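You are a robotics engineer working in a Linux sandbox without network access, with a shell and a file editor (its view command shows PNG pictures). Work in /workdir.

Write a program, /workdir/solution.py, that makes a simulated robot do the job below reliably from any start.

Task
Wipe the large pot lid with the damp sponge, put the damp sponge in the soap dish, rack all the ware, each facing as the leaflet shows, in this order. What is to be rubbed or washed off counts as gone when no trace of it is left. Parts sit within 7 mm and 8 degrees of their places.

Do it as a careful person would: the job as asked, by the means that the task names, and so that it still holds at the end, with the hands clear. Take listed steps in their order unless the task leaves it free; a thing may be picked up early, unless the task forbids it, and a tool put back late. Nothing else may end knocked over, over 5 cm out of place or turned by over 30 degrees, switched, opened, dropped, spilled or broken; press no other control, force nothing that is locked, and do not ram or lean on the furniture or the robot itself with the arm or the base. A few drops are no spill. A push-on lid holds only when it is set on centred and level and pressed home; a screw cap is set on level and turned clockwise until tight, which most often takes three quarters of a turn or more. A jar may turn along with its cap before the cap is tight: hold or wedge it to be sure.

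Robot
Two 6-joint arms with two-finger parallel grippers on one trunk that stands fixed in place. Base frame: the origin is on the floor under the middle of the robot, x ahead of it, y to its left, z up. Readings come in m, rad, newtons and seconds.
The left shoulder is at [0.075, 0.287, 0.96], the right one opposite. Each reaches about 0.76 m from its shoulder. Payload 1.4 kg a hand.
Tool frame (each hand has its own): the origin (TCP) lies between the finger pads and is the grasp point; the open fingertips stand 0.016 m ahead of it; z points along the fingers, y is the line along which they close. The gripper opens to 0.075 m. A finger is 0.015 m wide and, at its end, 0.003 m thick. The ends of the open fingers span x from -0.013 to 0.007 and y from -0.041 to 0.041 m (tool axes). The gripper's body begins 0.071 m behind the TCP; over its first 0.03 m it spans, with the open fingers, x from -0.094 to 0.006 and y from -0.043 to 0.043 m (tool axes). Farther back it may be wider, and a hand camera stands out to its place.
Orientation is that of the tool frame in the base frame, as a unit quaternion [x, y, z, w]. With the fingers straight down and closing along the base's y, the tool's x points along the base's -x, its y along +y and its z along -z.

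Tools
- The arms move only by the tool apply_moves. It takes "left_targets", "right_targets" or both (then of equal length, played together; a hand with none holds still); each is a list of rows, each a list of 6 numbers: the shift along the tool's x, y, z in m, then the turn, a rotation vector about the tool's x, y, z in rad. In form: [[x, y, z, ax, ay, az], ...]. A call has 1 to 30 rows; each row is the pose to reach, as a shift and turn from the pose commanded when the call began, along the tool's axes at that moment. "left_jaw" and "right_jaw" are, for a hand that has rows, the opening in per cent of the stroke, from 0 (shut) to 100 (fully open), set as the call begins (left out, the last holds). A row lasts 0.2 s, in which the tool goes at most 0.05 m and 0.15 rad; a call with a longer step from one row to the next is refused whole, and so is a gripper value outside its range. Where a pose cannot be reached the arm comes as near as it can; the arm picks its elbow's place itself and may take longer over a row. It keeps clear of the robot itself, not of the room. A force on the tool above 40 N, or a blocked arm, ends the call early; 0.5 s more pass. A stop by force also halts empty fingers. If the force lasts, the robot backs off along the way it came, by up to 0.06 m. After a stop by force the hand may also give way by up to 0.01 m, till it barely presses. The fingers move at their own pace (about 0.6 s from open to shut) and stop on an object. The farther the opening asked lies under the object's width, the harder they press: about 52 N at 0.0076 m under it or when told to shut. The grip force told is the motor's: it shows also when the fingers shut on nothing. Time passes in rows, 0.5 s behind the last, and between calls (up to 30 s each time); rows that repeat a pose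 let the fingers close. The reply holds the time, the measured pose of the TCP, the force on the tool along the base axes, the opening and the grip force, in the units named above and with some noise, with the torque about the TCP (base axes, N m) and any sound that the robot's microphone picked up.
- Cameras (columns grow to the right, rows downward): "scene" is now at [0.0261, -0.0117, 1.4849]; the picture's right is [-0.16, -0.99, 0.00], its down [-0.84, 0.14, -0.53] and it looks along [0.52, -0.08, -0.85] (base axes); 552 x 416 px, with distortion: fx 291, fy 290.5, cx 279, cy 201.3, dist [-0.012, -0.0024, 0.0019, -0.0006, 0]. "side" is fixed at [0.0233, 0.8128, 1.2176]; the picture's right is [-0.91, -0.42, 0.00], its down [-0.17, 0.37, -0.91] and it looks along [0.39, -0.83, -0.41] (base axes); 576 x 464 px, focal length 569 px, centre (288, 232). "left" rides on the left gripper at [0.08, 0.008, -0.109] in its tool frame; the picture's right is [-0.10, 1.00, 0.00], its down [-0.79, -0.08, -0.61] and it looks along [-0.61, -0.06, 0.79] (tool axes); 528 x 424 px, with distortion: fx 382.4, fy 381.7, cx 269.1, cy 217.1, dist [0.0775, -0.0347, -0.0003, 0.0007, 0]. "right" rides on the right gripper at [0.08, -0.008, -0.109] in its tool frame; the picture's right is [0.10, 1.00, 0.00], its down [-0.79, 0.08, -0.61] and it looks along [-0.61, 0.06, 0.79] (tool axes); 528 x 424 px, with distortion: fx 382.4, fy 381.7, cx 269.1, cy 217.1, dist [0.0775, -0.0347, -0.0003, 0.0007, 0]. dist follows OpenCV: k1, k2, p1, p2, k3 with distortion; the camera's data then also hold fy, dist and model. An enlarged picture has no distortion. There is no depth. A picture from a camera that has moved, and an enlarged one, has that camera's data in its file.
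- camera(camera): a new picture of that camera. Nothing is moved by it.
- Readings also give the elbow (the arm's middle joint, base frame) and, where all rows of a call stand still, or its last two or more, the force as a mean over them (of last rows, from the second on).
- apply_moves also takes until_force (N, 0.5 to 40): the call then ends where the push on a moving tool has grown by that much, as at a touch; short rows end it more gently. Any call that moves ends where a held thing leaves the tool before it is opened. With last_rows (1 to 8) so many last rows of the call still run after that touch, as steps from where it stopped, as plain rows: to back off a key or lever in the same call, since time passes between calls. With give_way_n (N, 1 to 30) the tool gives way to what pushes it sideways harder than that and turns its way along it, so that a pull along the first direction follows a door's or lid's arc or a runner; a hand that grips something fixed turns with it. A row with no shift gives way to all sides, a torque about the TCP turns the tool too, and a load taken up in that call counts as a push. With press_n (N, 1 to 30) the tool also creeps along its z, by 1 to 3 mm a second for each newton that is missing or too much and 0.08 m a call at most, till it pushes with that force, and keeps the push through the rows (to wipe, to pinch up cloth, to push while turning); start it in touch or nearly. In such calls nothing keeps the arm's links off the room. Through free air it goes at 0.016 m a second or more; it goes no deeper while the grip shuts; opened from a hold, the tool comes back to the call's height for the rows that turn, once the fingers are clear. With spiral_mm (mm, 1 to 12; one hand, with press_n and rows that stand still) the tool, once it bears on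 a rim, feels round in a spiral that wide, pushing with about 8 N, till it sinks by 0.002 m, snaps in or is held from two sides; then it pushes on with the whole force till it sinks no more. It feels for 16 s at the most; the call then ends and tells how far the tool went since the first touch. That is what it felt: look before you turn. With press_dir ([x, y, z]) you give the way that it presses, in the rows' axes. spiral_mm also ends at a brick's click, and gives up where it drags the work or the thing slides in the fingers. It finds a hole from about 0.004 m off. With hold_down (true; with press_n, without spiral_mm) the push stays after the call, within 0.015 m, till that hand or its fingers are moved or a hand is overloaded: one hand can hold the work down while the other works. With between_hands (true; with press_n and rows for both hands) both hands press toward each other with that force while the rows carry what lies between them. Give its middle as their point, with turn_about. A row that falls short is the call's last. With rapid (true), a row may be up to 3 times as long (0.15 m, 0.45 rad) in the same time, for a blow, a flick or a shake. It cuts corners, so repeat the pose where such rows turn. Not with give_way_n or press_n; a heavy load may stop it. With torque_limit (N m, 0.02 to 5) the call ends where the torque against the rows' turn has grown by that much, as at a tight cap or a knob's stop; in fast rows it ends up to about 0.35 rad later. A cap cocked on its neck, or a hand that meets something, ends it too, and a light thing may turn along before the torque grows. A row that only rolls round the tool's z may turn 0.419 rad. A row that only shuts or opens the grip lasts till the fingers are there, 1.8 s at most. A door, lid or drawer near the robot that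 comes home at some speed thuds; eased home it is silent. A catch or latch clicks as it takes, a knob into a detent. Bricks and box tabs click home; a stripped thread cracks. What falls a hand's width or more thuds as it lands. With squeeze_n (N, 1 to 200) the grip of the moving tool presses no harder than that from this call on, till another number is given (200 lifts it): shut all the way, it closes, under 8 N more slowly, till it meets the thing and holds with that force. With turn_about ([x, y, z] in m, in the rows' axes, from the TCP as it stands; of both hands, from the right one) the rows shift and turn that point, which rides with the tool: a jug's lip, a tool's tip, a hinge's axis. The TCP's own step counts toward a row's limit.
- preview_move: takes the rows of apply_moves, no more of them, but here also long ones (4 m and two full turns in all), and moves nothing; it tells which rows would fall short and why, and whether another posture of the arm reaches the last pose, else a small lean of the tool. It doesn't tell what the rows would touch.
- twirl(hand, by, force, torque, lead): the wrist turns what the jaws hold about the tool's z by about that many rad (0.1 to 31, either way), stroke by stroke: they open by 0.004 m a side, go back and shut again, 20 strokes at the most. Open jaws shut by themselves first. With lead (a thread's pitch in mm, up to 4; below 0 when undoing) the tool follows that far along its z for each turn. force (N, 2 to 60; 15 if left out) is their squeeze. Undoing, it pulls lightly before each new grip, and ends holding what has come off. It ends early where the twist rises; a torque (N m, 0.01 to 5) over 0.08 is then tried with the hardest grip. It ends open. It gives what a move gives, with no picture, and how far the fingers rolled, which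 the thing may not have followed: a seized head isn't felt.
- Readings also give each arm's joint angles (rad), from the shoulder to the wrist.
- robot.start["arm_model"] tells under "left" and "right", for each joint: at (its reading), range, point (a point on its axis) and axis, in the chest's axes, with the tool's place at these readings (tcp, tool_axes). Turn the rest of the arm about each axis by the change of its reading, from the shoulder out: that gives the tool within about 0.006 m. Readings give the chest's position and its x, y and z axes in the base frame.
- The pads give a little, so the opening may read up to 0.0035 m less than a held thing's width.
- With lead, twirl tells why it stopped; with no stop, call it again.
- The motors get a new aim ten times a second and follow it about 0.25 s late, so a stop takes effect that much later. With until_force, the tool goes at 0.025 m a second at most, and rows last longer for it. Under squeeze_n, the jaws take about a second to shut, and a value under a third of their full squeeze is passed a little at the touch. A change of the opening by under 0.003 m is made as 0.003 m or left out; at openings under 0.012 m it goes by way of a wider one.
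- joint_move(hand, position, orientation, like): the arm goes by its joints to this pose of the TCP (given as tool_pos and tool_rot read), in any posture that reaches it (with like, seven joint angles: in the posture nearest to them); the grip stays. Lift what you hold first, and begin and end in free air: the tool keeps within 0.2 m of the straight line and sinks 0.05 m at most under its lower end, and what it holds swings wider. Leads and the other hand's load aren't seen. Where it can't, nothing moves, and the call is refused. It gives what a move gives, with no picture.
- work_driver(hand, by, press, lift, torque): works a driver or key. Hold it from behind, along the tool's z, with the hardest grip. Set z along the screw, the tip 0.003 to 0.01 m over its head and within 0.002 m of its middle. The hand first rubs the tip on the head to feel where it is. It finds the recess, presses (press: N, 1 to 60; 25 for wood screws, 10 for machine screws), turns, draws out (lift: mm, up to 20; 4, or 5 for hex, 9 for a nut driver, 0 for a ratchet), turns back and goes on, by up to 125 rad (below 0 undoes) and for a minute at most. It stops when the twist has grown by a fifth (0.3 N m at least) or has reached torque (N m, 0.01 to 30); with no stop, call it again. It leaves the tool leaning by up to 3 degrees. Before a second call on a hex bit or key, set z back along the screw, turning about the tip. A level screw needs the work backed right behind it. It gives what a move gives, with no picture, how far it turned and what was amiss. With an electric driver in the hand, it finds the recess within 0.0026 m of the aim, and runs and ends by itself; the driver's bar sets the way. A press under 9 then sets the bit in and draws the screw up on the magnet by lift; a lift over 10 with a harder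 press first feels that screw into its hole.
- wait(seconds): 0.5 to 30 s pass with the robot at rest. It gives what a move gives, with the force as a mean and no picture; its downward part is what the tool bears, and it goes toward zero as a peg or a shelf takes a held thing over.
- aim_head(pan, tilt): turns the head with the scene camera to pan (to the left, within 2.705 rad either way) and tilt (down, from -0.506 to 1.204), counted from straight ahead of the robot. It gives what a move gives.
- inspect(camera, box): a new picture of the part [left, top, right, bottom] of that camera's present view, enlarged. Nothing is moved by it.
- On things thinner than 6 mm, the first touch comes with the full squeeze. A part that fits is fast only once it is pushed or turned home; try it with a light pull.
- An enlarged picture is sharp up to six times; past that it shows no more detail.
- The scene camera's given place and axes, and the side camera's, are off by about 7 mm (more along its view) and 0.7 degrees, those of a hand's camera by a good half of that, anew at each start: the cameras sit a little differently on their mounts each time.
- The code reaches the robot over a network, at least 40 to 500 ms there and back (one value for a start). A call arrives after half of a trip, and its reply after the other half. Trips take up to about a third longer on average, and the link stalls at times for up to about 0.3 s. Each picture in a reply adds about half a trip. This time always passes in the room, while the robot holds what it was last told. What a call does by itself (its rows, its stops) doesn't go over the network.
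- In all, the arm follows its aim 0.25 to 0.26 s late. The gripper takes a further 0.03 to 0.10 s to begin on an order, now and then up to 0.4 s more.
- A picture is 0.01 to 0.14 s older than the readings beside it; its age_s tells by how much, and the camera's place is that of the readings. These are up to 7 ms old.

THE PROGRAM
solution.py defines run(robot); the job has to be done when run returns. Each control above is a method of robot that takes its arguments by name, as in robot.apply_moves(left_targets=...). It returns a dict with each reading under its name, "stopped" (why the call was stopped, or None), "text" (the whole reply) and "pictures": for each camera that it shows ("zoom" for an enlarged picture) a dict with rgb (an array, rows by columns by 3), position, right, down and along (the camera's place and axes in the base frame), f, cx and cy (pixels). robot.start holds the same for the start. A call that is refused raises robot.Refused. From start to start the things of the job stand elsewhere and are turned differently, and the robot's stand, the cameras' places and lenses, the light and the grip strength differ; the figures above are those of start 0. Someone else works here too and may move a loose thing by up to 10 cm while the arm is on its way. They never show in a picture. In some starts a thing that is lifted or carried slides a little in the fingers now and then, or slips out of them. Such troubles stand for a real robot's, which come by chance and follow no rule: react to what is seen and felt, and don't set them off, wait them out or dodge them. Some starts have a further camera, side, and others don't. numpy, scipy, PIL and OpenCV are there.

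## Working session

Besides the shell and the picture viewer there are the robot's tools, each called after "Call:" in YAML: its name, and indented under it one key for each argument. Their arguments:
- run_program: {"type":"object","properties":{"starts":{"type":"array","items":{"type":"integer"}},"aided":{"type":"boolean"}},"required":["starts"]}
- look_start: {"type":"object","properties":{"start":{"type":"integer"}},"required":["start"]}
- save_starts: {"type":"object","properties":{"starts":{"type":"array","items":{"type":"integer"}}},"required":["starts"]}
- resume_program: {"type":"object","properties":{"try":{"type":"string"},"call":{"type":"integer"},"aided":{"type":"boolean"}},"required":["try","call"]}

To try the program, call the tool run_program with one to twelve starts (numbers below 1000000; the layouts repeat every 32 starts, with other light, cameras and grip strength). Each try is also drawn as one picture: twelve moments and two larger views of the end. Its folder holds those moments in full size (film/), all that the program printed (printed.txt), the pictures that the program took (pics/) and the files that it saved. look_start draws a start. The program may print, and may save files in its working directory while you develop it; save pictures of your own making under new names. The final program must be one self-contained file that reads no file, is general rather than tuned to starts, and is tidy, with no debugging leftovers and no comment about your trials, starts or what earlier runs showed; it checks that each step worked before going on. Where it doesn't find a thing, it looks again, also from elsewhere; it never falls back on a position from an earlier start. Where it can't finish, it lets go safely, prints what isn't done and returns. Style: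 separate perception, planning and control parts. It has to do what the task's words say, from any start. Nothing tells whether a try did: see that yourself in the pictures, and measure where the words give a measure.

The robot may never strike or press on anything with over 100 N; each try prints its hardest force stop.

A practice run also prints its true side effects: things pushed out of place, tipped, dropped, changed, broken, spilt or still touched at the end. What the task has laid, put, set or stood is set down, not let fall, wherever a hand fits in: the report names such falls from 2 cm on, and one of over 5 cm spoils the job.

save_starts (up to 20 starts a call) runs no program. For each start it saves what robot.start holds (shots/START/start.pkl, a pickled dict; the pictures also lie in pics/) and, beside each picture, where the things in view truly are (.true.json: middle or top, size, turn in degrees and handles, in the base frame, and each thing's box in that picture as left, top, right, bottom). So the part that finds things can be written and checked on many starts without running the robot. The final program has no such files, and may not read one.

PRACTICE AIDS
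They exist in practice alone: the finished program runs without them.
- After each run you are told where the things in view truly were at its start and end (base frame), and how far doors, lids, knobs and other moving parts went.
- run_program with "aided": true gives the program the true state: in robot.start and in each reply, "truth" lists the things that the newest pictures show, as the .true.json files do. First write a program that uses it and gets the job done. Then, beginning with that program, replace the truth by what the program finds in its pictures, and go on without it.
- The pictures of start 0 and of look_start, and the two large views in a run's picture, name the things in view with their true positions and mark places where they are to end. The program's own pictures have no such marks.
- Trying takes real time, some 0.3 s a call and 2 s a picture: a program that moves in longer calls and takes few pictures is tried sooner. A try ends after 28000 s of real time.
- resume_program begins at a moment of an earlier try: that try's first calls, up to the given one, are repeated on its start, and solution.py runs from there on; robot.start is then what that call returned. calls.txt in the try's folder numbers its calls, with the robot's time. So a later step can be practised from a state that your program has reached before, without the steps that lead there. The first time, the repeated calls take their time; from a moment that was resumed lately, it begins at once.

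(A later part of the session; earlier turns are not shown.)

```bash
cd /workdir; ls; ls src dev runs; wc -l src/*; cat build.sh; cat src/00_geometry.py src/10_models.py
```

```text
__pycache__
build.sh
dev
pics
runs
shots
solution.py
src
start0
dev:
__pycache__
debug.py
gviews.pkl
kin.py
mkposes.py
mkposes2.py
occ.npy
plan0.py
poses.pkl
poses2.pkl
rackm.py
racks.pkl
sol.py
t1.py
t10.py
t11.py
t12.py
t13.py
t2.py
t3.py
t4.py
t5.py
t6.py
t7.py
t8.py
t9.py
u.py
views0.pkl
views1.pkl
vis.py
zooms.pkl

runs:
001_start0
004_start0
005_start0
006_start0
007_start0
008_start0

src:
00_geometry.py
10_models.py
20_camera.py
40_kinematics.py
  148 src/00_geometry.py
  121 src/10_models.py
  224 src/20_camera.py
  125 src/40_kinematics.py
  618 total
#!/bin/bash
# build.sh [experiment.py] : joins src/*.py (plus an experiment that overrides run) into solution.py
cd /workdir; cat src/*.py > dev/sol.py; cp dev/sol.py solution.py
if [ -n "$1" ]; then cat dev/debug.py "$1" >> solution.py; fi
python3 -m py_compile solution.py
"""Wipe the large pot lid, put the sponge in the soap dish and load the dish drainer.

Parts: geometry, models of the things, perception, kinematics and calibration,
planning, control, and the job itself.  The world frame is the robot's base frame
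as the scene camera sees it, lowered so that the table top is z = 0.
"""
from dataclasses import dataclass

import cv2
import numpy as np
from scipy.spatial.transform import Rotation

# ======================================================================================
# Geometry
# ======================================================================================

X, Y, Z = np.eye(3)
HANDS = ("left", "right")


class Trouble(Exception):
    """A step did not work out as planned."""


def pose(rotation=None, position=(0.0, 0.0, 0.0)):
    """Homogeneous transforms; both arguments may be stacks."""
    rotation = np.eye(3) if rotation is None else np.asarray(rotation, float)
    position = np.asarray(position, float)
    out = np.zeros(np.broadcast_shapes(rotation.shape[:-2], position.shape[:-1]) + (4, 4))
    out[..., :3, :3], out[..., :3, 3], out[..., 3, 3] = rotation, position, 1.0
    return out


def shift(x, y, z):
    return pose(None, np.stack(np.broadcast_arrays(x, y, z), -1))


def matrix(rotvec):
    rotvec = np.asarray(rotvec, float)
    return Rotation.from_rotvec(rotvec.reshape(-1, 3)).as_matrix().reshape(rotvec.shape + (3,))


def rotvec(rotation):
    return Rotation.from_matrix(rotation.reshape(-1, 3, 3)).as_rotvec().reshape(rotation.shape[:-1])


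def spin(axis, angle):
    return pose(matrix(np.multiply.outer(angle, axis)))


def inverse(T):
    back = np.swapaxes(T[..., :3, :3], -1, -2)
    return pose(back, -(back @ T[..., :3, 3:])[..., 0])


def carried(T, points):
    """The points (n, 3) moved by each of the transforms."""
    return np.asarray(points) @ np.swapaxes(T[..., :3, :3], -1, -2) + T[..., None, :3, 3]


def nudged(T, step):
    """T shifted by step[:3] and turned about its own origin by step[3:], in the outer axes."""
    step = np.asarray(step, float)
    return pose(matrix(step[..., 3:]) @ T[..., :3, :3], T[..., :3, 3] + step[..., :3])


def gap(A, B):
    """The step that nudges B onto A."""
    turn = rotvec(A[..., :3, :3] @ np.swapaxes(B[..., :3, :3], -1, -2))
    return np.concatenate([A[..., :3, 3] - B[..., :3, 3], turn], -1)


def between(A, B, count):
    """Poses on the straight way from A (left out) to B."""
    return nudged(A, np.multiply.outer(np.arange(1, count + 1) / count, gap(B, A)))


def norm(v):
    return np.linalg.norm(v, axis=-1)


def heading(T):
    return np.arctan2(T[..., 1, 0], T[..., 0, 0])


def angle_between(a, b):
    return np.arccos(np.clip((a * b).sum(-1) / (norm(a) * norm(b)), -1.0, 1.0))


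def degrees(first, last, step):
    return np.radians(np.arange(first, last + 1e-6, step))


def tool_pose(position, yaw=0.0, lean=0.0, roll=0.0):
    """Fingers down, then leaning by `lean` toward the heading `yaw`, rolled about themselves."""
    down = pose(np.diag([-1.0, 1.0, -1.0]))
    return pose(None, position) @ spin(Z, yaw) @ spin(-Y, lean) @ down @ spin(Z, roll)


def corners(xs, ys, zs):
    return np.array([[x, y, z] for x in xs for y in ys for z in zs], float)


def circle(radius, z=0.0, count=32, centre=(0.0, 0.0)):
    a = np.arange(count) * 2 * np.pi / count
    return np.c_[centre[0] + radius * np.cos(a), centre[1] + radius * np.sin(a), np.full(count, z)]


def rod(a, b, radius):
    a, b = np.array(a, float), np.array(b, float)
    u = np.cross(b - a, [0.3, 0.5, 0.8])
    v = np.cross(b - a, u)
    ring = circle(radius, 0.0, 12)[:, :2] @ np.array([u / norm(u), v / norm(v)])
    return np.vstack([a + ring, b + ring])


@dataclass
class Solid:
    """A box (three half sizes) or a cylinder about z (radius, half height) at a pose."""
    at: np.ndarray
    half: tuple

    def moved(self, T):
        return Solid(T @ self.at, self.half)

    def distance(self, points):
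        p = (points - self.at[:3, 3]) @ self.at[:3, :3]
        if len(self.half) == 2:
            p = np.stack([np.hypot(p[..., 0], p[..., 1]), p[..., 2]], -1)
        d = np.abs(p) - self.half
        return norm(np.maximum(d, 0.0)) + np.minimum(d.max(-1), 0.0)

    def hull(self):
        h = self.half
        if len(h) == 2:
            return carried(self.at, np.vstack([circle(h[0], -h[1], 24), circle(h[0], h[1], 24)]))
        return carried(self.at, corners((-h[0], h[0]), (-h[1], h[1]), (-h[2], h[2])))


def block(xs, ys, zs):
    spans = np.array([xs, ys, zs], float)
    return Solid(pose(None, spans.mean(1)), tuple(np.abs(spans[:, 1] - spans[:, 0]) / 2))


def drum(radius, low, high, centre=(0.0, 0.0)):
    return Solid(shift(centre[0], centre[1], (low + high) / 2), (radius, (high - low) / 2))


# ======================================================================================
# Models: the drainer, the ware and the hand (m)
# ======================================================================================

# The drainer's frame: origin on the table under its middle, x toward the large lid's slot,
# y toward the wire slots.
TRAY_X, TRAY_Y, TRAY_FLOOR, TRAY_WALL = 0.139, 0.222, 0.0153, 0.0472
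SLOT_Y, WIRE_Z, WIRE_RADIUS = 0.121, 0.0629, 0.0021
SLOTS = ((0.1251, 0.1015, 0.093), (0.0641, 0.0384, 0.078), (-0.0011, -0.0247, 0.078),
         (-0.0513, -0.0749, 0.078), (-0.1015, -0.1251, 0.078))  # rear wire, front wire, half length
PEG_YS = (-0.0209, -0.0981, -0.1753)
TALL_PEG, SHORT_PEG = (0.0, 0.022, 0.0071, 0.0653), (-0.0925, 0.0255, 0.012, 0.0374)  # x, foot, tip, top
RING_AT, RING_RADIUS, RING_TOP = (0.0922, -0.0981), 0.0336, 0.0444


def drainer_white_parts():
    """The drainer's white pieces, each as the corners of a convex body."""
    parts = []
    for k, (rear, front, half) in enumerate(SLOTS):
        for side in (-1, 1):
            bend = [(0.0, WIRE_Z), (half - 0.007, WIRE_Z), (half - 0.002, WIRE_Z - 0.002),
                    (half, WIRE_Z - 0.007), (half, TRAY_FLOOR)]
            for x in (rear, front):
                way = [(x, SLOT_Y + side * y, z) for y, z in bend]
                parts += [rod(a, b, WIRE_RADIUS) for a, b in zip(way, way[1:])]
            if k + 1 < len(SLOTS):
                for y in (SLOT_Y + side * 0.016, SLOT_Y + side * 0.048):
                    parts.append(rod((front, y, WIRE_Z), (SLOTS[k + 1][0], y, WIRE_Z), WIRE_RADIUS))
    for x, foot, tip, top in (TALL_PEG, SHORT_PEG):
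        fin = np.vstack([corners((-foot, foot), (-0.0014, 0.0014), (TRAY_FLOOR, TRAY_FLOOR + 0.0045)),
                         corners((-tip, tip), (-0.0014, 0.0014), (top,))])
        parts += [carried(shift(x, y, 0.0) @ spin(Z, a), fin) for y in PEG_YS for a in (-np.pi / 4, np.pi / 4)]
    parts.append(np.vstack([circle(RING_RADIUS, z, 32, RING_AT) for z in (TRAY_FLOOR, RING_TOP)]))
    parts += [corners((0.0, x), (y, y - np.sign(y) * 0.003), (TRAY_FLOOR, TRAY_WALL))
              for x in (-TRAY_X, TRAY_X) for y in (-TRAY_Y, TRAY_Y)]
    return parts


DRAINER_WHITE = drainer_white_parts()
DRAINER_DARK = [corners((x, x + 2 * TRAY_X / 3), (y, y + TRAY_Y / 2), (TRAY_FLOOR,))
                for x in np.arange(3) * 2 * TRAY_X / 3 - TRAY_X for y in np.arange(4) * TRAY_Y / 2 - TRAY_Y]
DRAINER_SOLIDS = (
    [block((-TRAY_X, TRAY_X), (-TRAY_Y, TRAY_Y), (0.0, TRAY_FLOOR)),
     block((-0.127, 0.127), (SLOT_Y - 0.08, SLOT_Y + 0.08), (0.0, WIRE_Z + WIRE_RADIUS)),
     block((0.099, 0.127), (SLOT_Y - 0.095, SLOT_Y + 0.095), (0.0, WIRE_Z + WIRE_RADIUS)),
     drum(RING_RADIUS, 0.0, RING_TOP, RING_AT)]
    + [block((s * TRAY_X, s * (TRAY_X - 0.003)), (-TRAY_Y, TRAY_Y), (0.0, 0.025)) for s in (-1, 1)]
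    + [block((-TRAY_X, TRAY_X), (s * TRAY_Y, s * (TRAY_Y - 0.003)), (0.0, TRAY_WALL)) for s in (-1, 1)]
    + [drum((foot + 2 * tip) / 3, 0.0, top, (x, y)) for x, foot, tip, top in (TALL_PEG, SHORT_PEG) for y in PEG_YS])

KNOB_RADIUS, KNOB_LOW, KNOB_TOP = 0.015, 0.025, 0.037
PLATE_RADIUS, PLATE_HEIGHT = 0.0703, 0.0133
SPONGE_SIZE, DISH_SIZE = (0.085, 0.052, 0.029), (0.12, 0.084, 0.014)


@dataclass
class Kind:
    """A sort of thing; its frame is on the table under its middle, as it lies at the start."""
    name: str
    count: int
    radius: float
    height: float
    solids: list


def lid_kind(name, radius):
    return Kind(name, 1, radius, KNOB_TOP, [drum(radius, 0.0, 0.003), drum(radius - 0.015, 0.0, 0.01),
                                            drum(radius * 0.55, 0.0, 0.015), drum(KNOB_RADIUS, 0.0, KNOB_TOP)])


def cup_kind(name, count, foot, top, height):
    return Kind(name, count, max(foot, top), height,
                [drum(foot, 0.0, height / 2), drum((foot + 2 * top) / 3, 0.0, height)])


def box_kind(name, size):
    x, y, z = size
    return Kind(name, 1, np.hypot(x, y) / 2, z, [block((-x / 2, x / 2), (-y / 2, y / 2), (0.0, z))])


LARGE_LID, SMALL_LID = lid_kind("large lid", 0.085), lid_kind("small lid", 0.07)
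PLATE = Kind("plate", 3, PLATE_RADIUS, PLATE_HEIGHT, [drum(0.055, 0.0, PLATE_HEIGHT), drum(PLATE_RADIUS, 0.01, PLATE_HEIGHT)])
TUMBLER = cup_kind("tumbler", 3, 0.029, 0.025, 0.082)
BOWL = cup_kind("bowl", 3, 0.032, 0.029, 0.032)
CADDY = cup_kind("cutlery cup", 1, 0.028, 0.029, 0.088)
SPONGE, DISH = box_kind("sponge", SPONGE_SIZE), box_kind("soap dish", DISH_SIZE)

STROKE, FINGER_TIP = 0.075, 0.016
FINGER_SECTIONS = ((0.016, -0.006, 0.003), (0.008, -0.012, 0.0042), (0.0, -0.018, 0.0055), (-0.016, -0.031, 0.008),
                   (-0.026, -0.05, 0.013), (-0.036, -0.068, 0.018), (-0.048, -0.095, 0.022),
                   (-0.06, -0.095, 0.024), (-0.072, -0.095, 0.024))  # z, x of the slanted edge, thickness


def fingertip_parts(opening):
    """The last 32 mm of both fingers, as the hand's camera sees them."""
    h = opening / 2
    return [np.array([[0.0054, s * h, 0.016], [-0.0056, s * h, 0.016], [-0.0292, s * h, -0.016], [0.007, s * h, -0.016],
                      [0.0054, s * (h + 0.0029), 0.017], [0.007, s * (h + 0.0079), -0.016]]) for s in (-1, 1)]


def hand_parts(opening):
    """Convex pieces of the fingers and the palm."""
    parts = [corners((-0.096, 0.006), (-0.043, 0.043), (-0.058, -0.09))]
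    for s in (-1, 1):
        slabs = [corners((x, 0.007), (s * opening / 2, s * (opening / 2 + t)), (z,)) for z, x, t in FINGER_SECTIONS]
        parts += [np.vstack(slabs[:4]), np.vstack(slabs[3:])]
    return parts


def hand_points(opening):
    """Points on the surface of the hand with its camera, in the tool frame."""
    points = [corners(np.linspace(x, 0.007, 2 + int((0.007 - x) / 0.02)), (s * opening / 2, s * (opening / 2 + t)), (z,))
              for z, x, t in FINGER_SECTIONS for s in (-1, 1)]
    points.append(corners(np.linspace(-0.096, 0.005, 5), np.linspace(-0.043, 0.043, 5), (-0.061, -0.09)))
    points += [circle(0.031, z, 8, (-0.045, 0.0)) for z in (-0.11, -0.135, -0.16, -0.18, -0.2)]
    points.append(corners(np.linspace(0.0, 0.075, 6), (0.0,), (-0.118, -0.128)))
    points.append(corners((0.071, 0.105), (-0.021, 0.0, 0.021), (-0.121,)))
    points.append(corners((0.088,), (-0.021, 0.0, 0.021), (-0.104, -0.138)))
    return np.vstack(points + [corners((-0.096,), (-0.022, 0.022), (-0.112,))])
```

```bash
cd /workdir; cat src/20_camera.py src/40_kinematics.py
```

```text
# ======================================================================================
# Perception: pictures and edge fitting
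# ======================================================================================

class View:
    """An undistorted picture, with the pose of its camera (x right, y down, z ahead)."""

    def __init__(self, picture):
        self.focal = np.array([picture["f"], picture.get("fy", picture["f"])], float)
        self.centre = np.array([picture["cx"], picture["cy"]], float) - 0.5
        self.rgb = np.ascontiguousarray(picture["rgb"])
        self.height, self.width = self.rgb.shape[:2]
        seen = np.full((self.height, self.width), 255, np.uint8)
        if "dist" in picture:
            lens = np.array([[self.focal[0], 0, self.centre[0]], [0, self.focal[1], self.centre[1]], [0, 0, 1]])
            self.rgb, seen = (cv2.undistort(im, lens, np.array(picture["dist"], float)) for im in (self.rgb, seen))
        self.hidden = cv2.dilate((seen < 255).astype(np.uint8), np.ones((7, 7), np.uint8))
        axes = Rotation.from_matrix(np.array([picture["right"], picture["down"], picture["along"]]).T)
        self.told = pose(axes.as_matrix(), picture["position"])
        self.at = self.told
        self.smooth = cv2.GaussianBlur(self.rgb.astype(np.float32), (0, 0), 0.7)

    def project(self, points, at=None):
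        """Pixels and depths of points, seen from the camera pose `at`."""
        at = self.at if at is None else at
        local = (np.asarray(points) - at[:3, 3]) @ at[:3, :3]
        return local[..., :2] / np.maximum(local[..., 2:], 1e-3) * self.focal + self.centre, local[..., 2]

    def on_level(self, pixels, z):
        """Where the rays of these pixels meet the level z."""
        flat = (np.asarray(pixels, float) - self.centre) / self.focal
        rays = np.concatenate([flat, np.ones_like(flat[..., :1])], -1) @ self.at[:3, :3].T
        return self.at[:3, 3] + rays * (z - self.at[2, 3]) / rays[..., 2:]

    def mask(self, parts, at=None):
        """The pixels that convex parts cover."""
        out = np.zeros((self.height, self.width), np.uint8)
        for part in parts:
            pixels, depth = self.project(part, at)
            if (depth > 0.02).sum() > 2:
                hull = cv2.convexHull(np.clip(pixels[depth > 0.02], -2e4, 2e4).astype(np.float32))
                cv2.fillConvexPoly(out, np.round(hull * 16).astype(np.int32), 1, cv2.LINE_8, 4)
        return out

    def hide(self, parts, at=None, margin=4):
        self.hidden |= cv2.dilate(self.mask(parts, at), np.ones((2 * margin + 1,) * 2, np.uint8))

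    def inside(self, pixels, border=6):
        return ((pixels > border) & (pixels < [self.width - 1 - border, self.height - 1 - border])).all(-1)

    @staticmethod
    def sample(image, pixels):
        pixels = np.atleast_2d(pixels).astype(np.float32)
        grid = pixels if pixels.ndim == 3 else pixels[None]
        values = cv2.remap(image, grid[..., 0], grid[..., 1], cv2.INTER_LINEAR, borderMode=cv2.BORDER_REPLICATE)
        return values if pixels.ndim == 3 else values[0]

    def looked_up(self, mask, pixels):
        index = np.clip(np.round(pixels).astype(int), 0, [self.width - 1, self.height - 1])
        return mask[index[..., 1], index[..., 0]] > 0


def outline(view, parts, at, step=3.0):
    """Points on the joint outline of convex parts, and the outward normals of their pixels."""
    starts, ends = [np.zeros((0, 3))], [np.zeros((0, 3))]
    for part in parts:
        pixels, depth = view.project(part, at)
        if depth.min() > 0.02:
            order = cv2.convexHull(pixels.astype(np.float32), returnPoints=False)[:, 0]
            starts.append(part[order])
            ends.append(part[np.roll(order, -1)])
    starts, ends = np.vstack(starts), np.vstack(ends)
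    along = view.project(ends, at)[0] - view.project(starts, at)[0]
    counts = np.minimum(norm(along) / step + 0.5, 300).astype(int)
    edge = np.repeat(np.arange(len(counts)), counts)
    share = (np.arange(len(edge)) - np.repeat(np.cumsum(counts) - counts, counts) + 0.5) / counts[edge]
    points = starts[edge] + (ends - starts)[edge] * share[:, None]
    normals = along[edge, ::-1] * [1, -1] / norm(along[edge])[:, None]
    pixels = view.project(points, at)[0]
    covered = view.mask(parts, at)
    keep = view.inside(pixels)
    for out in (1.5, 2.5):
        keep &= ~view.looked_up(covered, pixels + out * normals)
    return points[keep], normals[keep]


def strongest_edges(view, image, pixels, normals, reach, least):
    """Offsets (pixels) along the normals to the nearest strong edge, and which were found.

    In a grey image only steps from bright to dark count; in a colour image any step does.
    """
    steps = np.arange(-reach - 1, reach + 1.01, 0.5)
    profiles = view.sample(image, pixels[:, None] + steps[:, None] * normals[:, None])
    slope = profiles[:, :-2] - profiles[:, 2:]
    slope, steps = norm(slope) if slope.ndim == 3 else slope, steps[1:-1]
    peak = np.zeros_like(slope)
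    peak[:, 1:-1] = slope[:, 1:-1] * ((slope[:, 1:-1] >= slope[:, :-2]) & (slope[:, 1:-1] > slope[:, 2:]))
    k = np.clip((np.sqrt(np.maximum(peak, 0)) * np.exp(-0.5 * (steps / reach) ** 2)).argmax(1), 1, len(steps) - 2)
    rows = np.arange(len(k))
    a, b, c = slope[rows, k - 1], slope[rows, k], slope[rows, k + 1]
    return steps[k] + 0.5 * np.clip(0.5 * (a - c) / np.minimum(a - 2 * b + c, -1e-6), -1, 1), peak[rows, k] > least


def normal_slopes(view, points, normals, at):
    """How fast each pixel moves along its normal as its point moves (pixels per m)."""
    local = (points - at[:3, 3]) @ at[:3, :3]
    flat = normals * view.focal
    return np.c_[flat, -(flat * local[:, :2]).sum(1) / local[:, 2]] / local[:, 2:] @ at[:3, :3].T


@dataclass
class Fit:
    """A fitted pose, its information matrix, and how many of the looked-for edge points agree."""
    at: np.ndarray
    information: np.ndarray
    share: float
    count: int


def fit_camera(views, edges, start, expected, spread, reaches):
    """The pose of a camera from which a model's edges fall on those of its pictures.

    edges(view, at) gives the image to search, the model's edge points and their normals.
    """
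    prior, at = np.diag(np.repeat(spread, 3) ** -2.0), start
    for reach in reaches:
        found, sought = [], 0
        for view in views:
            image, points, normals = edges(view, at)
            sought += len(points)
            if len(points):
                pixels = view.project(points, at)[0]
                offsets, ok = strongest_edges(view, image, pixels, normals, reach, 6.0)
                found.append((view, points[ok], normals[ok], (pixels + offsets[:, None] * normals)[ok]))
        if sought < 20:
            return Fit(start, np.zeros((6, 6)), 0.0, 0)
        for _ in range(3):
            misses = np.concatenate([((aims - v.project(p, at)[0]) * n).sum(1) for v, p, n, aims in found])
            slopes = np.vstack([normal_slopes(v, p, n, at) for v, p, n, _ in found])
            rows = np.c_[-slopes, np.cross(slopes, np.vstack([f[1] for f in found]) - at[:3, 3])]
            weights = 0.3 / (1 + (misses / (0.3 * reach)) ** 2)
            information = rows.T @ (rows * weights[:, None])
            at = nudged(at, np.linalg.solve(information + prior, rows.T @ (weights * misses) - prior @ gap(at, expected)))
    agree = int((np.abs(misses) < 1.0).sum())
    return Fit(at, information, agree / sought, agree)


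def drainer_edges(view, at):
    points, normals = outline(view, DRAINER_WHITE, at)
    outside = view.project(points, at)[0] + 2.5 * normals
    keep = view.looked_up(view.mask(DRAINER_DARK, at), outside) & ~view.looked_up(view.hidden, outside)
    return view.smooth.min(2), points[keep], normals[keep]


def drainer_guesses(view, at, reach, rolls, count):
    """Camera poses near `at` (drainer frame) from which the white parts best match the picture."""
    def band(image):
        return cv2.GaussianBlur(image, (0, 0), 1.2) - cv2.GaussianBlur(image, (0, 0), 7.0)

    image = band(np.log(view.smooth.min(2) + 20)) * (view.hidden == 0)
    image = cv2.copyMakeBorder(image, reach, reach, reach, reach, cv2.BORDER_CONSTANT, value=0)
    guesses = []
    for roll in rolls:
        rolled = at @ spin(Z, roll)
        scores = cv2.matchTemplate(image, band(view.mask(DRAINER_WHITE, rolled).astype(np.float32)), cv2.TM_CCORR)
        rows, columns = np.nonzero(scores == cv2.dilate(scores, np.ones((9, 9))))
        for i in np.argsort(-scores[rows, columns])[:3]:
            turn = 0.9 * np.array([rows[i] - reach, reach - columns[i], 0.0]) / view.focal[0]
            guesses.append((scores[rows[i], columns[i]], rolled @ pose(matrix(turn))))
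    return [at for _, at in sorted(guesses, key=lambda g: -g[0])[:count]]


def sight_drainer(view, expected, sure):
    """The pose of a hand's camera in the drainer's frame, or None."""
    starts = [expected] if sure else drainer_guesses(view, expected, 55, np.linspace(-0.1, 0.1, 7), 7)
    fits = [fit_camera([view], drainer_edges, at, expected, (0.015, 0.06), (6, 4, 3, 2, 2)) for at in starts]
    best = max(fits, key=lambda fit: fit.share)
    return best if best.share > 0.78 and best.count > 150 else None


def sight_fingers(views, opening, expected):
    """The pose of a hand's camera in its tool frame, from the dark fingertips in several pictures."""
    darkness = 255 - np.max([view.smooth.max(2) for view in views], axis=0)

    def edges(view, at):
        points, normals = outline(view, fingertip_parts(opening), at, 2.0)
        keep = points[:, 2] > -0.0155
        return darkness, points[keep], normals[keep]

    starts = [nudged(expected, np.r_[step, 0, 0, 0]) for step in corners(*[(-0.004, 0.004)] * 3)]
    fits = [fit_camera(views[:1], edges, at, expected, (0.005, 0.008), (12, 8, 5, 3, 2, 2)) for at in starts]
    best = max(fits, key=lambda fit: fit.share)
    return best if best.share > 0.7 else None


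def locate_drainer(view):
    """The drainer's pose in the base frame from a whole scene picture, or None."""
    cell, level, half = 0.004, 0.775, 65
    xs, ys = np.arange(0.15, 1.1, cell), np.arange(-0.75, 0.75, cell)
    grid = np.stack(np.meshgrid(xs, ys, [level], indexing="ij"), -1)[:, :, 0]
    plan = view.sample(view.smooth, view.project(grid, view.told)[0])
    red, green, blue = plan.transpose(2, 0, 1)
    teal = (np.minimum(green, blue) - red > 0.2 * green + 4).astype(np.float32)
    dark = (plan.max(2) < 0.55 * np.percentile(red, 75)).astype(np.float32) * (1 - teal)
    u, v = np.meshgrid(*[np.arange(-half, half + 1) * cell] * 2, indexing="ij")
    matches = []
    for yaw in degrees(0, 356, 4):
        x, y = u * np.cos(yaw) + v * np.sin(yaw), v * np.cos(yaw) - u * np.sin(yaw)
        tray = (abs(x) < TRAY_X) & (abs(y) < TRAY_Y - 0.007)
        around = (abs(x) < TRAY_X + 0.02) & (abs(y) < TRAY_Y + 0.02) & ~tray
        seats = (abs(x) < 0.135) & (abs(y - SLOT_Y) < 0.07)
        scores = (cv2.matchTemplate(dark, (tray * np.where(y < 0.04, 1.0, 0.2) - around).astype(np.float32), cv2.TM_CCORR)
                  + cv2.matchTemplate(teal, 4 * seats.astype(np.float32), cv2.TM_CCORR))
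        i, j = np.unravel_index(scores.argmax(), scores.shape)
        matches.append((scores[i, j], shift(xs[i + half], ys[j + half], level - 0.03) @ spin(Z, yaw)))
    fits = []
    for _, guess in sorted(matches, key=lambda m: -m[0])[:4]:
        expected = inverse(guess) @ view.told
        fits += [fit_camera([view], drainer_edges, at, expected, (0.03, 0.02), (3, 3, 2, 2, 2))
                 for at in drainer_guesses(view, expected, 12, (-0.03, 0.0, 0.03), 2)]
    best = max(fits, key=lambda fit: fit.share)
    return view.told @ inverse(best.at) if best.share > 0.7 else None


# ======================================================================================
# Kinematics and calibration
# ======================================================================================

UPPER_ARM, FOREARM, ELBOW_BEND = 0.264, np.hypot(0.245, 0.06), np.arctan2(0.06, 0.245)
SHOULDER_OUT, WRIST_LINK, WRIST_TO_TOOL = 0.02, 0.074, np.array([0.0441, 0.0, 0.1663])
JOINTS = [0, 1, 3, 4, 5, 6]  # the readings hold one more joint, which never moves
LIMITS = np.array([[-1.9, 1.9], [-1.0, 2.05], [0.035, 2.9], [-1.535, 1.535], [0.035, 3.1], [-2.059, 2.059]])
SIDE = {"left": -1.0, "right": 1.0}
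TOOL_AT_ZERO = pose(np.array([[0.0, 0.0, 1.0], [0.0, 1.0, 0.0], [-1.0, 0.0, 0.0]]))


def arm_root(hand):
    """The point of the first joint's axis at shoulder height, in the base frame."""
    return np.array([0.06, -0.3 * SIDE[hand], 0.96])


def arm_frames(hand, q):
    """Shoulder and elbow points, and the frames of the wrist link and the tool, in the base frame."""
    side = SIDE[hand]
    plane = pose(None, arm_root(hand)) @ spin(Z, side * q[..., 0]) @ shift(SHOULDER_OUT, 0.0, 0.0)
    elbow = plane @ spin(Y, q[..., 1]) @ shift(0.0, 0.0, UPPER_ARM)
    wrist = elbow @ spin(Y, q[..., 2] - np.pi / 2) @ shift(0.245, 0.0, 0.06) @ spin(Y, q[..., 3])
    tool = (wrist @ shift(WRIST_LINK, 0.0, 0.0) @ spin(Z, side * (np.pi / 2 - q[..., 4])) @ spin(X, side * q[..., 5])
            @ TOOL_AT_ZERO @ pose(None, WRIST_TO_TOOL))
    return plane[..., :3, 3], elbow[..., :3, 3], wrist, tool


def forward(hand, q):
    return arm_frames(hand, np.asarray(q, float))[3]


def backward(hand, T):
    """Joint angles (elbow up) for tool poses in the base frame, and the reach to spare (m)."""
    side, x, z = SIDE[hand], T[..., :3, 0], T[..., :3, 2]
    wrist = T[..., :3, 3] - T[..., :3, :3] @ WRIST_TO_TOOL - arm_root(hand)
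    yaw = np.arctan2(wrist[..., 1], wrist[..., 0])
    c, s = np.cos(yaw), np.sin(yaw)
    aside = np.arcsin(np.clip(z[..., 1] * c - z[..., 0] * s, -1, 1))
    pitch = np.arctan2(-z[..., 2], z[..., 0] * c + z[..., 1] * s)
    out = np.hypot(wrist[..., 0], wrist[..., 1]) - SHOULDER_OUT - WRIST_LINK * np.cos(pitch)
    up = wrist[..., 2] + WRIST_LINK * np.sin(pitch)
    span = np.hypot(out, up)
    bend = np.arccos(np.clip((span ** 2 - UPPER_ARM ** 2 - FOREARM ** 2) / (2 * UPPER_ARM * FOREARM), -1, 1))
    shoulder = np.arctan2(out, up) - np.arctan2(FOREARM * np.sin(bend), UPPER_ARM + FOREARM * np.cos(bend))
    nod = (pitch - shoulder - bend - ELBOW_BEND + 1.5 * np.pi) % (2 * np.pi) - np.pi
    unrolled = -np.stack([np.sin(pitch) * c, np.sin(pitch) * s, np.cos(pitch)], -1)
    roll = np.arctan2((np.cross(unrolled, x) * z).sum(-1), (unrolled * x).sum(-1))
    q = np.stack([side * yaw, shoulder, bend + ELBOW_BEND, nod, np.pi / 2 - side * aside, side * roll], -1)
    return q, UPPER_ARM + FOREARM - span


def gravity_loads(q):
    """Rough torques of the arm's own weight on its joints (N m)."""
    pitch = q[..., 1] + q[..., 2] + q[..., 3] - np.pi / 2
    wrist = (0.78 + 0.54 * np.sin(q[..., 4])) * np.cos(pitch)
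    elbow = wrist + 17.7 * FOREARM * np.sin(q[..., 1] + q[..., 2] - ELBOW_BEND)
    none = np.zeros_like(pitch)
    return np.stack([none, elbow + 29.4 * UPPER_ARM * np.sin(q[..., 1]), elbow, wrist,
                     0.54 * np.cos(q[..., 4]) * np.sin(pitch), none], -1)


class Calibration:
    """Where an arm truly is for given joint readings, learnt from what its camera sights.

    Unknowns: the pose of the arm's foot, joint offsets, joint sag and the camera's mount.
    """

    SPREAD = np.r_[[0.01] * 3, [0.02] * 3, [0.03] * 6, 1e-6, 0.001, 0.002, 0.006, 0.02, 1e-6, [0.005] * 3, [0.008] * 3]
    USUAL = np.r_[np.zeros(12), 0.0, 0.0005, 0.001, 0.006, 0.02, 0.0, np.zeros(6)]
    PLAY = np.diag([0.0008] * 3 + [0.003] * 3) ** 2

    def __init__(self, hand, base, mount):
        self.hand, self.base, self.nominal_mount = hand, base, mount
        self.values = self.USUAL.copy()
        self.sightings, self.mount_fit = [], None

    def foot(self, values=None):
        """The transform from the base frame to the world, as this arm stands in it."""
        values = self.values if values is None else values
        root = pose(None, arm_root(self.hand))
        return self.base @ nudged(root, values[:6]) @ inverse(root)

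    def mount(self, values=None):
        return nudged(self.nominal_mount, (self.values if values is None else values)[18:])

    def true_joints(self, q, values=None):
        values = self.values if values is None else values
        return q + values[6:12] + values[12:18] * gravity_loads(q)

    def tool(self, q, values=None):
        """The tool's pose in the world for joint readings."""
        return self.foot(values) @ forward(self.hand, self.true_joints(np.asarray(q, float), values))

    def joints(self, T):
        """Joint readings for tool poses in the world, and the reach to spare (m)."""
        true, spare = backward(self.hand, inverse(self.foot()) @ T)
        q = 2 * true - self.true_joints(true)
        return q + true - self.true_joints(q), spare

    def add(self, q, fit, drainer):
        """Learn from the camera's pose as fitted in the drainer's frame."""
        turn = np.kron(np.eye(2), drainer[:3, :3])
        covariance = turn @ np.linalg.inv(fit.information + np.eye(6)) @ turn.T + self.PLAY
        self.sightings.append((q, drainer @ fit.at, np.linalg.cholesky(np.linalg.inv(covariance)).T))
        self.solve()

    def residuals(self, values):
        out = [(values - self.USUAL) / self.SPREAD]
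        if self.sightings:
            q, seen, weights = (np.array(column) for column in zip(*self.sightings))
            misses = (weights @ gap(self.tool(q, values) @ self.mount(values), seen)[..., None])[..., 0]
            out.append((misses / np.sqrt(np.maximum(norm(misses) / 5, 1))[:, None]).ravel())
        if self.mount_fit:
            covariance = np.linalg.inv(self.mount_fit.information + np.eye(6)) + np.diag([0.0003] * 3 + [0.001] * 3) ** 2
            out.append(np.linalg.cholesky(np.linalg.inv(covariance)).T @ gap(self.mount(values), self.mount_fit.at))
        return np.concatenate(out)

    def solve(self):
        for _ in range(3):
            now = self.residuals(self.values)
            slopes = np.array([self.residuals(self.values + step) - now for step in np.diag(self.SPREAD * 1e-3)]).T
            self.values = self.values - np.linalg.lstsq(slopes * 1e3, now, rcond=None)[0] * self.SPREAD
```

```bash
cd /workdir; cat dev/t13.py; cat dev/u.py; ls runs/006_start0 runs/008_start0; ls runs/006_start0/pics | head -50; cat runs/006_start0/solution.py 2>/dev/null | head -80
```

```text
from u import load; from sol import *
import pickle,time,kin
np.set_printoptions(precision=2,suppress=True,linewidth=170)
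st,log=pickle.load(open('../runs/006_start0/log.pkl','rb'))
q=np.array([0.3,0.5,1.2,0.7,1.1,0.9])
for h in HANDS: print(gap(forward(h,q),kin.Kin(st,h).fk(q))*1000,backward(h,forward(h,q)))
v=View(st['pictures']['scene']);t=time.time();R=locate_drainer(v);print(R,time.time()-t)
D=shift(R[0,3],R[1,3],0)@spin(Z,heading(R));base=D@inverse(R)
for h in HANDS:
    L=[l for l in log if l[0]==h];cal=None;vs=[]
    for i,(_,T,r,pic) in enumerate(L):
        v=View(pic);q=backward(h,kin.read(r,h))[0]
        cal=cal or Calibration(h,base,inverse(kin.read(r,h))@v.told)
        v.hide(hand_parts(0.075),cal.mount(),8);vs.append(v)
        e=inverse(D)@cal.tool(q)@cal.mount();t=time.time();f=sight_drainer(v,e,i>3)
        if f: cal.add(q,f,D)
        if i==3:
            cal.mount_fit=m=sight_fingers(vs,0.075,cal.nominal_mount);print('fingers',m.share,gap(m.at,cal.nominal_mount)*1000);cal.solve()
        if i<8 or not f: print(h,i,f and (round(f.share,2),f.count,gap(f.at,e)*1000),round(time.time()-t,2))
    print(cal.values*1000,np.sqrt((cal.residuals(cal.values)**2).mean()))
import numpy as np, cv2, json, glob
np.set_printoptions(precision=4,suppress=True,linewidth=170)
def load(path):
    d=json.load(open(path[:-4]+'.json'))
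    d={k:(np.array(v,float) if isinstance(v,list) else v) for k,v in d.items()}
    d['rgb']=cv2.imread(path)[:,:,::-1].copy()
    return d
def ray(p,u,v):
    x=(u-p['cx'])/p['f']; y=(v-p['cy'])/p.get('fy',p['f'])
    if 'dist' in p:
        x,y=cv2.undistortPoints(np.array([[[x,y]]],float),np.eye(3),np.array(p['dist'],float))[0,0]
    d=p['right']*x+p['down']*y+p['along']; return d/np.linalg.norm(d)
def tri(obs):
    A=np.zeros((3,3));b=np.zeros(3)
    L=[]
    for p,u,v in obs:
        d=ray(p,u,v);M=np.eye(3)-np.outer(d,d);A+=M;b+=M@p['position'];L.append((M,p['position']))
    X=np.linalg.solve(A,b)
    return X,max(np.linalg.norm(M@(X-o)) for M,o in L)
def onz(p,u,v,z):
    d=ray(p,u,v);return p['position']+d*(z-p['position'][2])/d[2]
def montage(ims,out,cols=3,size=None,labels=None):
    ims=[cv2.imread(i) if isinstance(i,str) else np.ascontiguousarray(i) for i in ims]
    size=size or (ims[0].shape[1],ims[0].shape[0])
    ims=[cv2.resize(i,size,interpolation=cv2.INTER_AREA) for i in ims]
    if labels is not None:
        for i,l in zip(ims,labels): cv2.putText(i,str(l),(5,18),0,0.55,(0,0,255),2)
    while len(ims)%cols: ims.append(ims[0]*0)
    cv2.imwrite(out,np.vstack([np.hstack(ims[i:i+cols]) for i in range(0,len(ims),cols)]))
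runs/006_start0:
calls.txt
film
film.png
log.pkl
pics
printed.txt
solution.py

runs/008_start0:
calls.txt
film
film.png
pics
printed.txt
solution.py
000_left.json
000_left.png
000_right.json
000_right.png
000_scene.json
000_scene.png
000_side.json
000_side.png
003_scene.json
003_scene.png
006_left.json
006_left.png
010_left.json
010_left.png
013_left.json
013_left.png
017_left.json
017_left.png
020_left.json
020_left.png
024_left.json
024_left.png
027_left.json
027_left.png
031_left.json
031_left.png
034_left.json
034_left.png
038_left.json
038_left.png
041_left.json
041_left.png
045_left.json
045_left.png
048_left.json
048_left.png
052_left.json
052_left.png
055_left.json
055_left.png
059_left.json
059_left.png
062_left.json
062_left.png
066_left.json
066_left.png
069_left.json
069_left.png
073_left.json
073_left.png
import sys; sys.path.insert(0,'/workdir/dev')
import numpy as np, pickle
from kin import *
def jm(robot,h,T,q=None):
    kw={} if q is None else dict(like=[float(x) for x in np.insert(q,2,0)])
    return robot.joint_move(hand=h,position=T[:3,3].tolist(),orientation=Rotation.from_matrix(T[:3,:3]).as_quat().tolist(),**kw)
def run(robot):
    P=pickle.load(open('/workdir/dev/poses.pkl','rb'))
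    log=[]
    park={'left':tool([0.2,0.55,0.99],1.0),'right':tool([0.15,-0.6,0.99],-1.2)}
    for h in park: jm(robot,h,park[h])
    robot.camera(camera='scene')
    for h in P:
        for i,(T,q) in enumerate(P[h]):
            try: r=jm(robot,h,T,q)
            except robot.Refused as e: print('refused',e); continue
            r=robot.wait(seconds=0.7)
            c=robot.camera(camera=h)
            log.append((h,T,{k:v for k,v in r.items()},c['pictures'][h]))
            print(h,i,np.round(read(r,h)[:3,3]-T[:3,3],4),np.round(rotvec(read(r,h)[:3,:3]@T[:3,:3].T),3),r[h+'_mean force'])
        jm(robot,h,park[h])
    pickle.dump((robot.start,log),open('log.pkl','wb'))
```

View /workdir/start0/pics/000_scene.png

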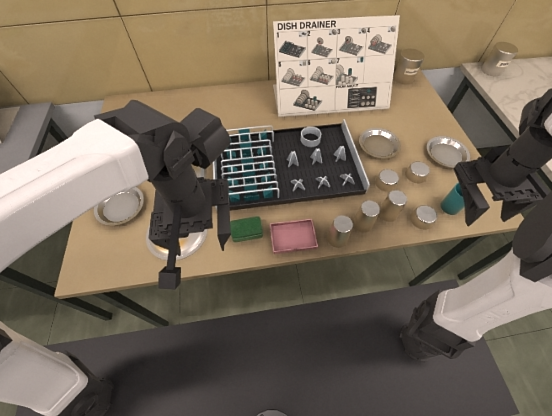

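View /workdir/start0/pics/000_side.png

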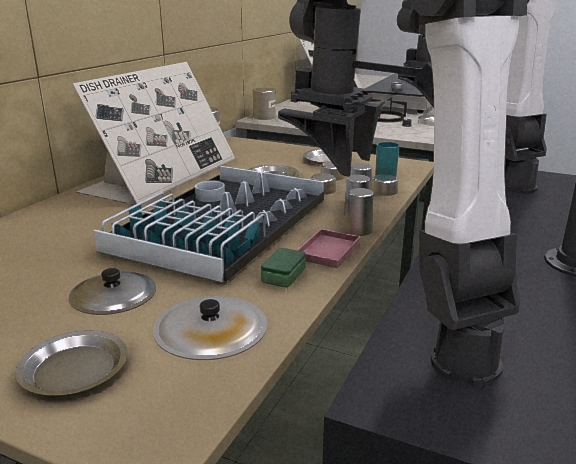

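```bash
cd /workdir; ./build.sh; cd dev; python3 t13.py
```

```text
[ 0.01  0.07  0.14 -0.01 -0.   -0.2 ] (array([0.3, 0.5, 1.2, 0.7, 1.1, 0.9]), np.float64(0.058285166729010185))
[ 0.01  0.06 -0.02 -0.06  0.03 -0.01] (array([0.3, 0.5, 1.2, 0.7, 1.1, 0.9]), np.float64(0.058285166729010185))
[[ 1.    0.02  0.01  0.61]
 [-0.02  1.    0.   -0.13]
 [-0.01 -0.    1.    0.74]
 [ 0.    0.    0.    1.  ]] 0.8217878341674805
left 0 (0.94, 1218, array([-12.3 ,   7.85,  10.52,  -4.36, -47.46, -28.44])) 0.6
left 1 None 0.55
left 2 (0.89, 1020, array([11.05, -2.01, -7.7 ,  3.6 , 32.38, 20.61])) 0.6
fingers 0.9795918367346939 [ 1.57 -2.07  2.25 -2.59 -2.57  3.12]
left 3 (0.84, 726, array([ -9.11,   1.85,   8.29,  -3.11, -32.24, -14.77])) 0.69
left 4 (0.96, 834, array([ -4.23,   2.33,   3.31,  -1.98, -15.29,  -7.24])) 0.09
left 5 (0.97, 1261, array([ 3.62, -2.  , -3.24,  3.81,  8.94,  8.47])) 0.1
left 6 (0.91, 1230, array([ 0.3 , -0.96,  0.3 ,  0.39, -3.4 ,  2.58])) 0.09
left 7 (0.98, 1329, array([-0.07, -0.06, -0.54,  1.99, -2.08,  0.98])) 0.1
[-11.44  18.07   3.68  -1.73 -12.77  -4.01   9.04  10.9   -3.8  -36.21   3.09 -20.91  -0.     0.39   1.36   6.65  21.93  -0.     0.64  -2.21   2.18  -4.14   0.37   1.86] 0.6002638812136643
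right 0 None 0.6
right 1 None 0.59
right 2 None 0.58
fingers 0.9736842105263158 [ 2.69 -0.4  -2.25  2.49 -2.08 -3.46]
right 3 (0.96, 510, array([ -7.27,  19.42,   5.83,  -4.96, -16.67, -23.39])) 0.68
right 4 (0.95, 1364, array([ -4.21,   9.73,   4.32,   9.79, -10.33,  -5.85])) 0.1
right 5 None 0.07
right 6 None 0.07
right 7 None 0.07
right 8 None 0.07
right 9 None 0.07
[-13.05  18.05   7.35  -7.53 -10.48  -3.73  -8.38  13.82  -1.88 -16.09   0.16  14.94  -0.     0.15   1.44   6.55  18.87   0.     2.04  -0.79  -2.67  -0.36   1.55  -4.57] 0.5734664321221926
```

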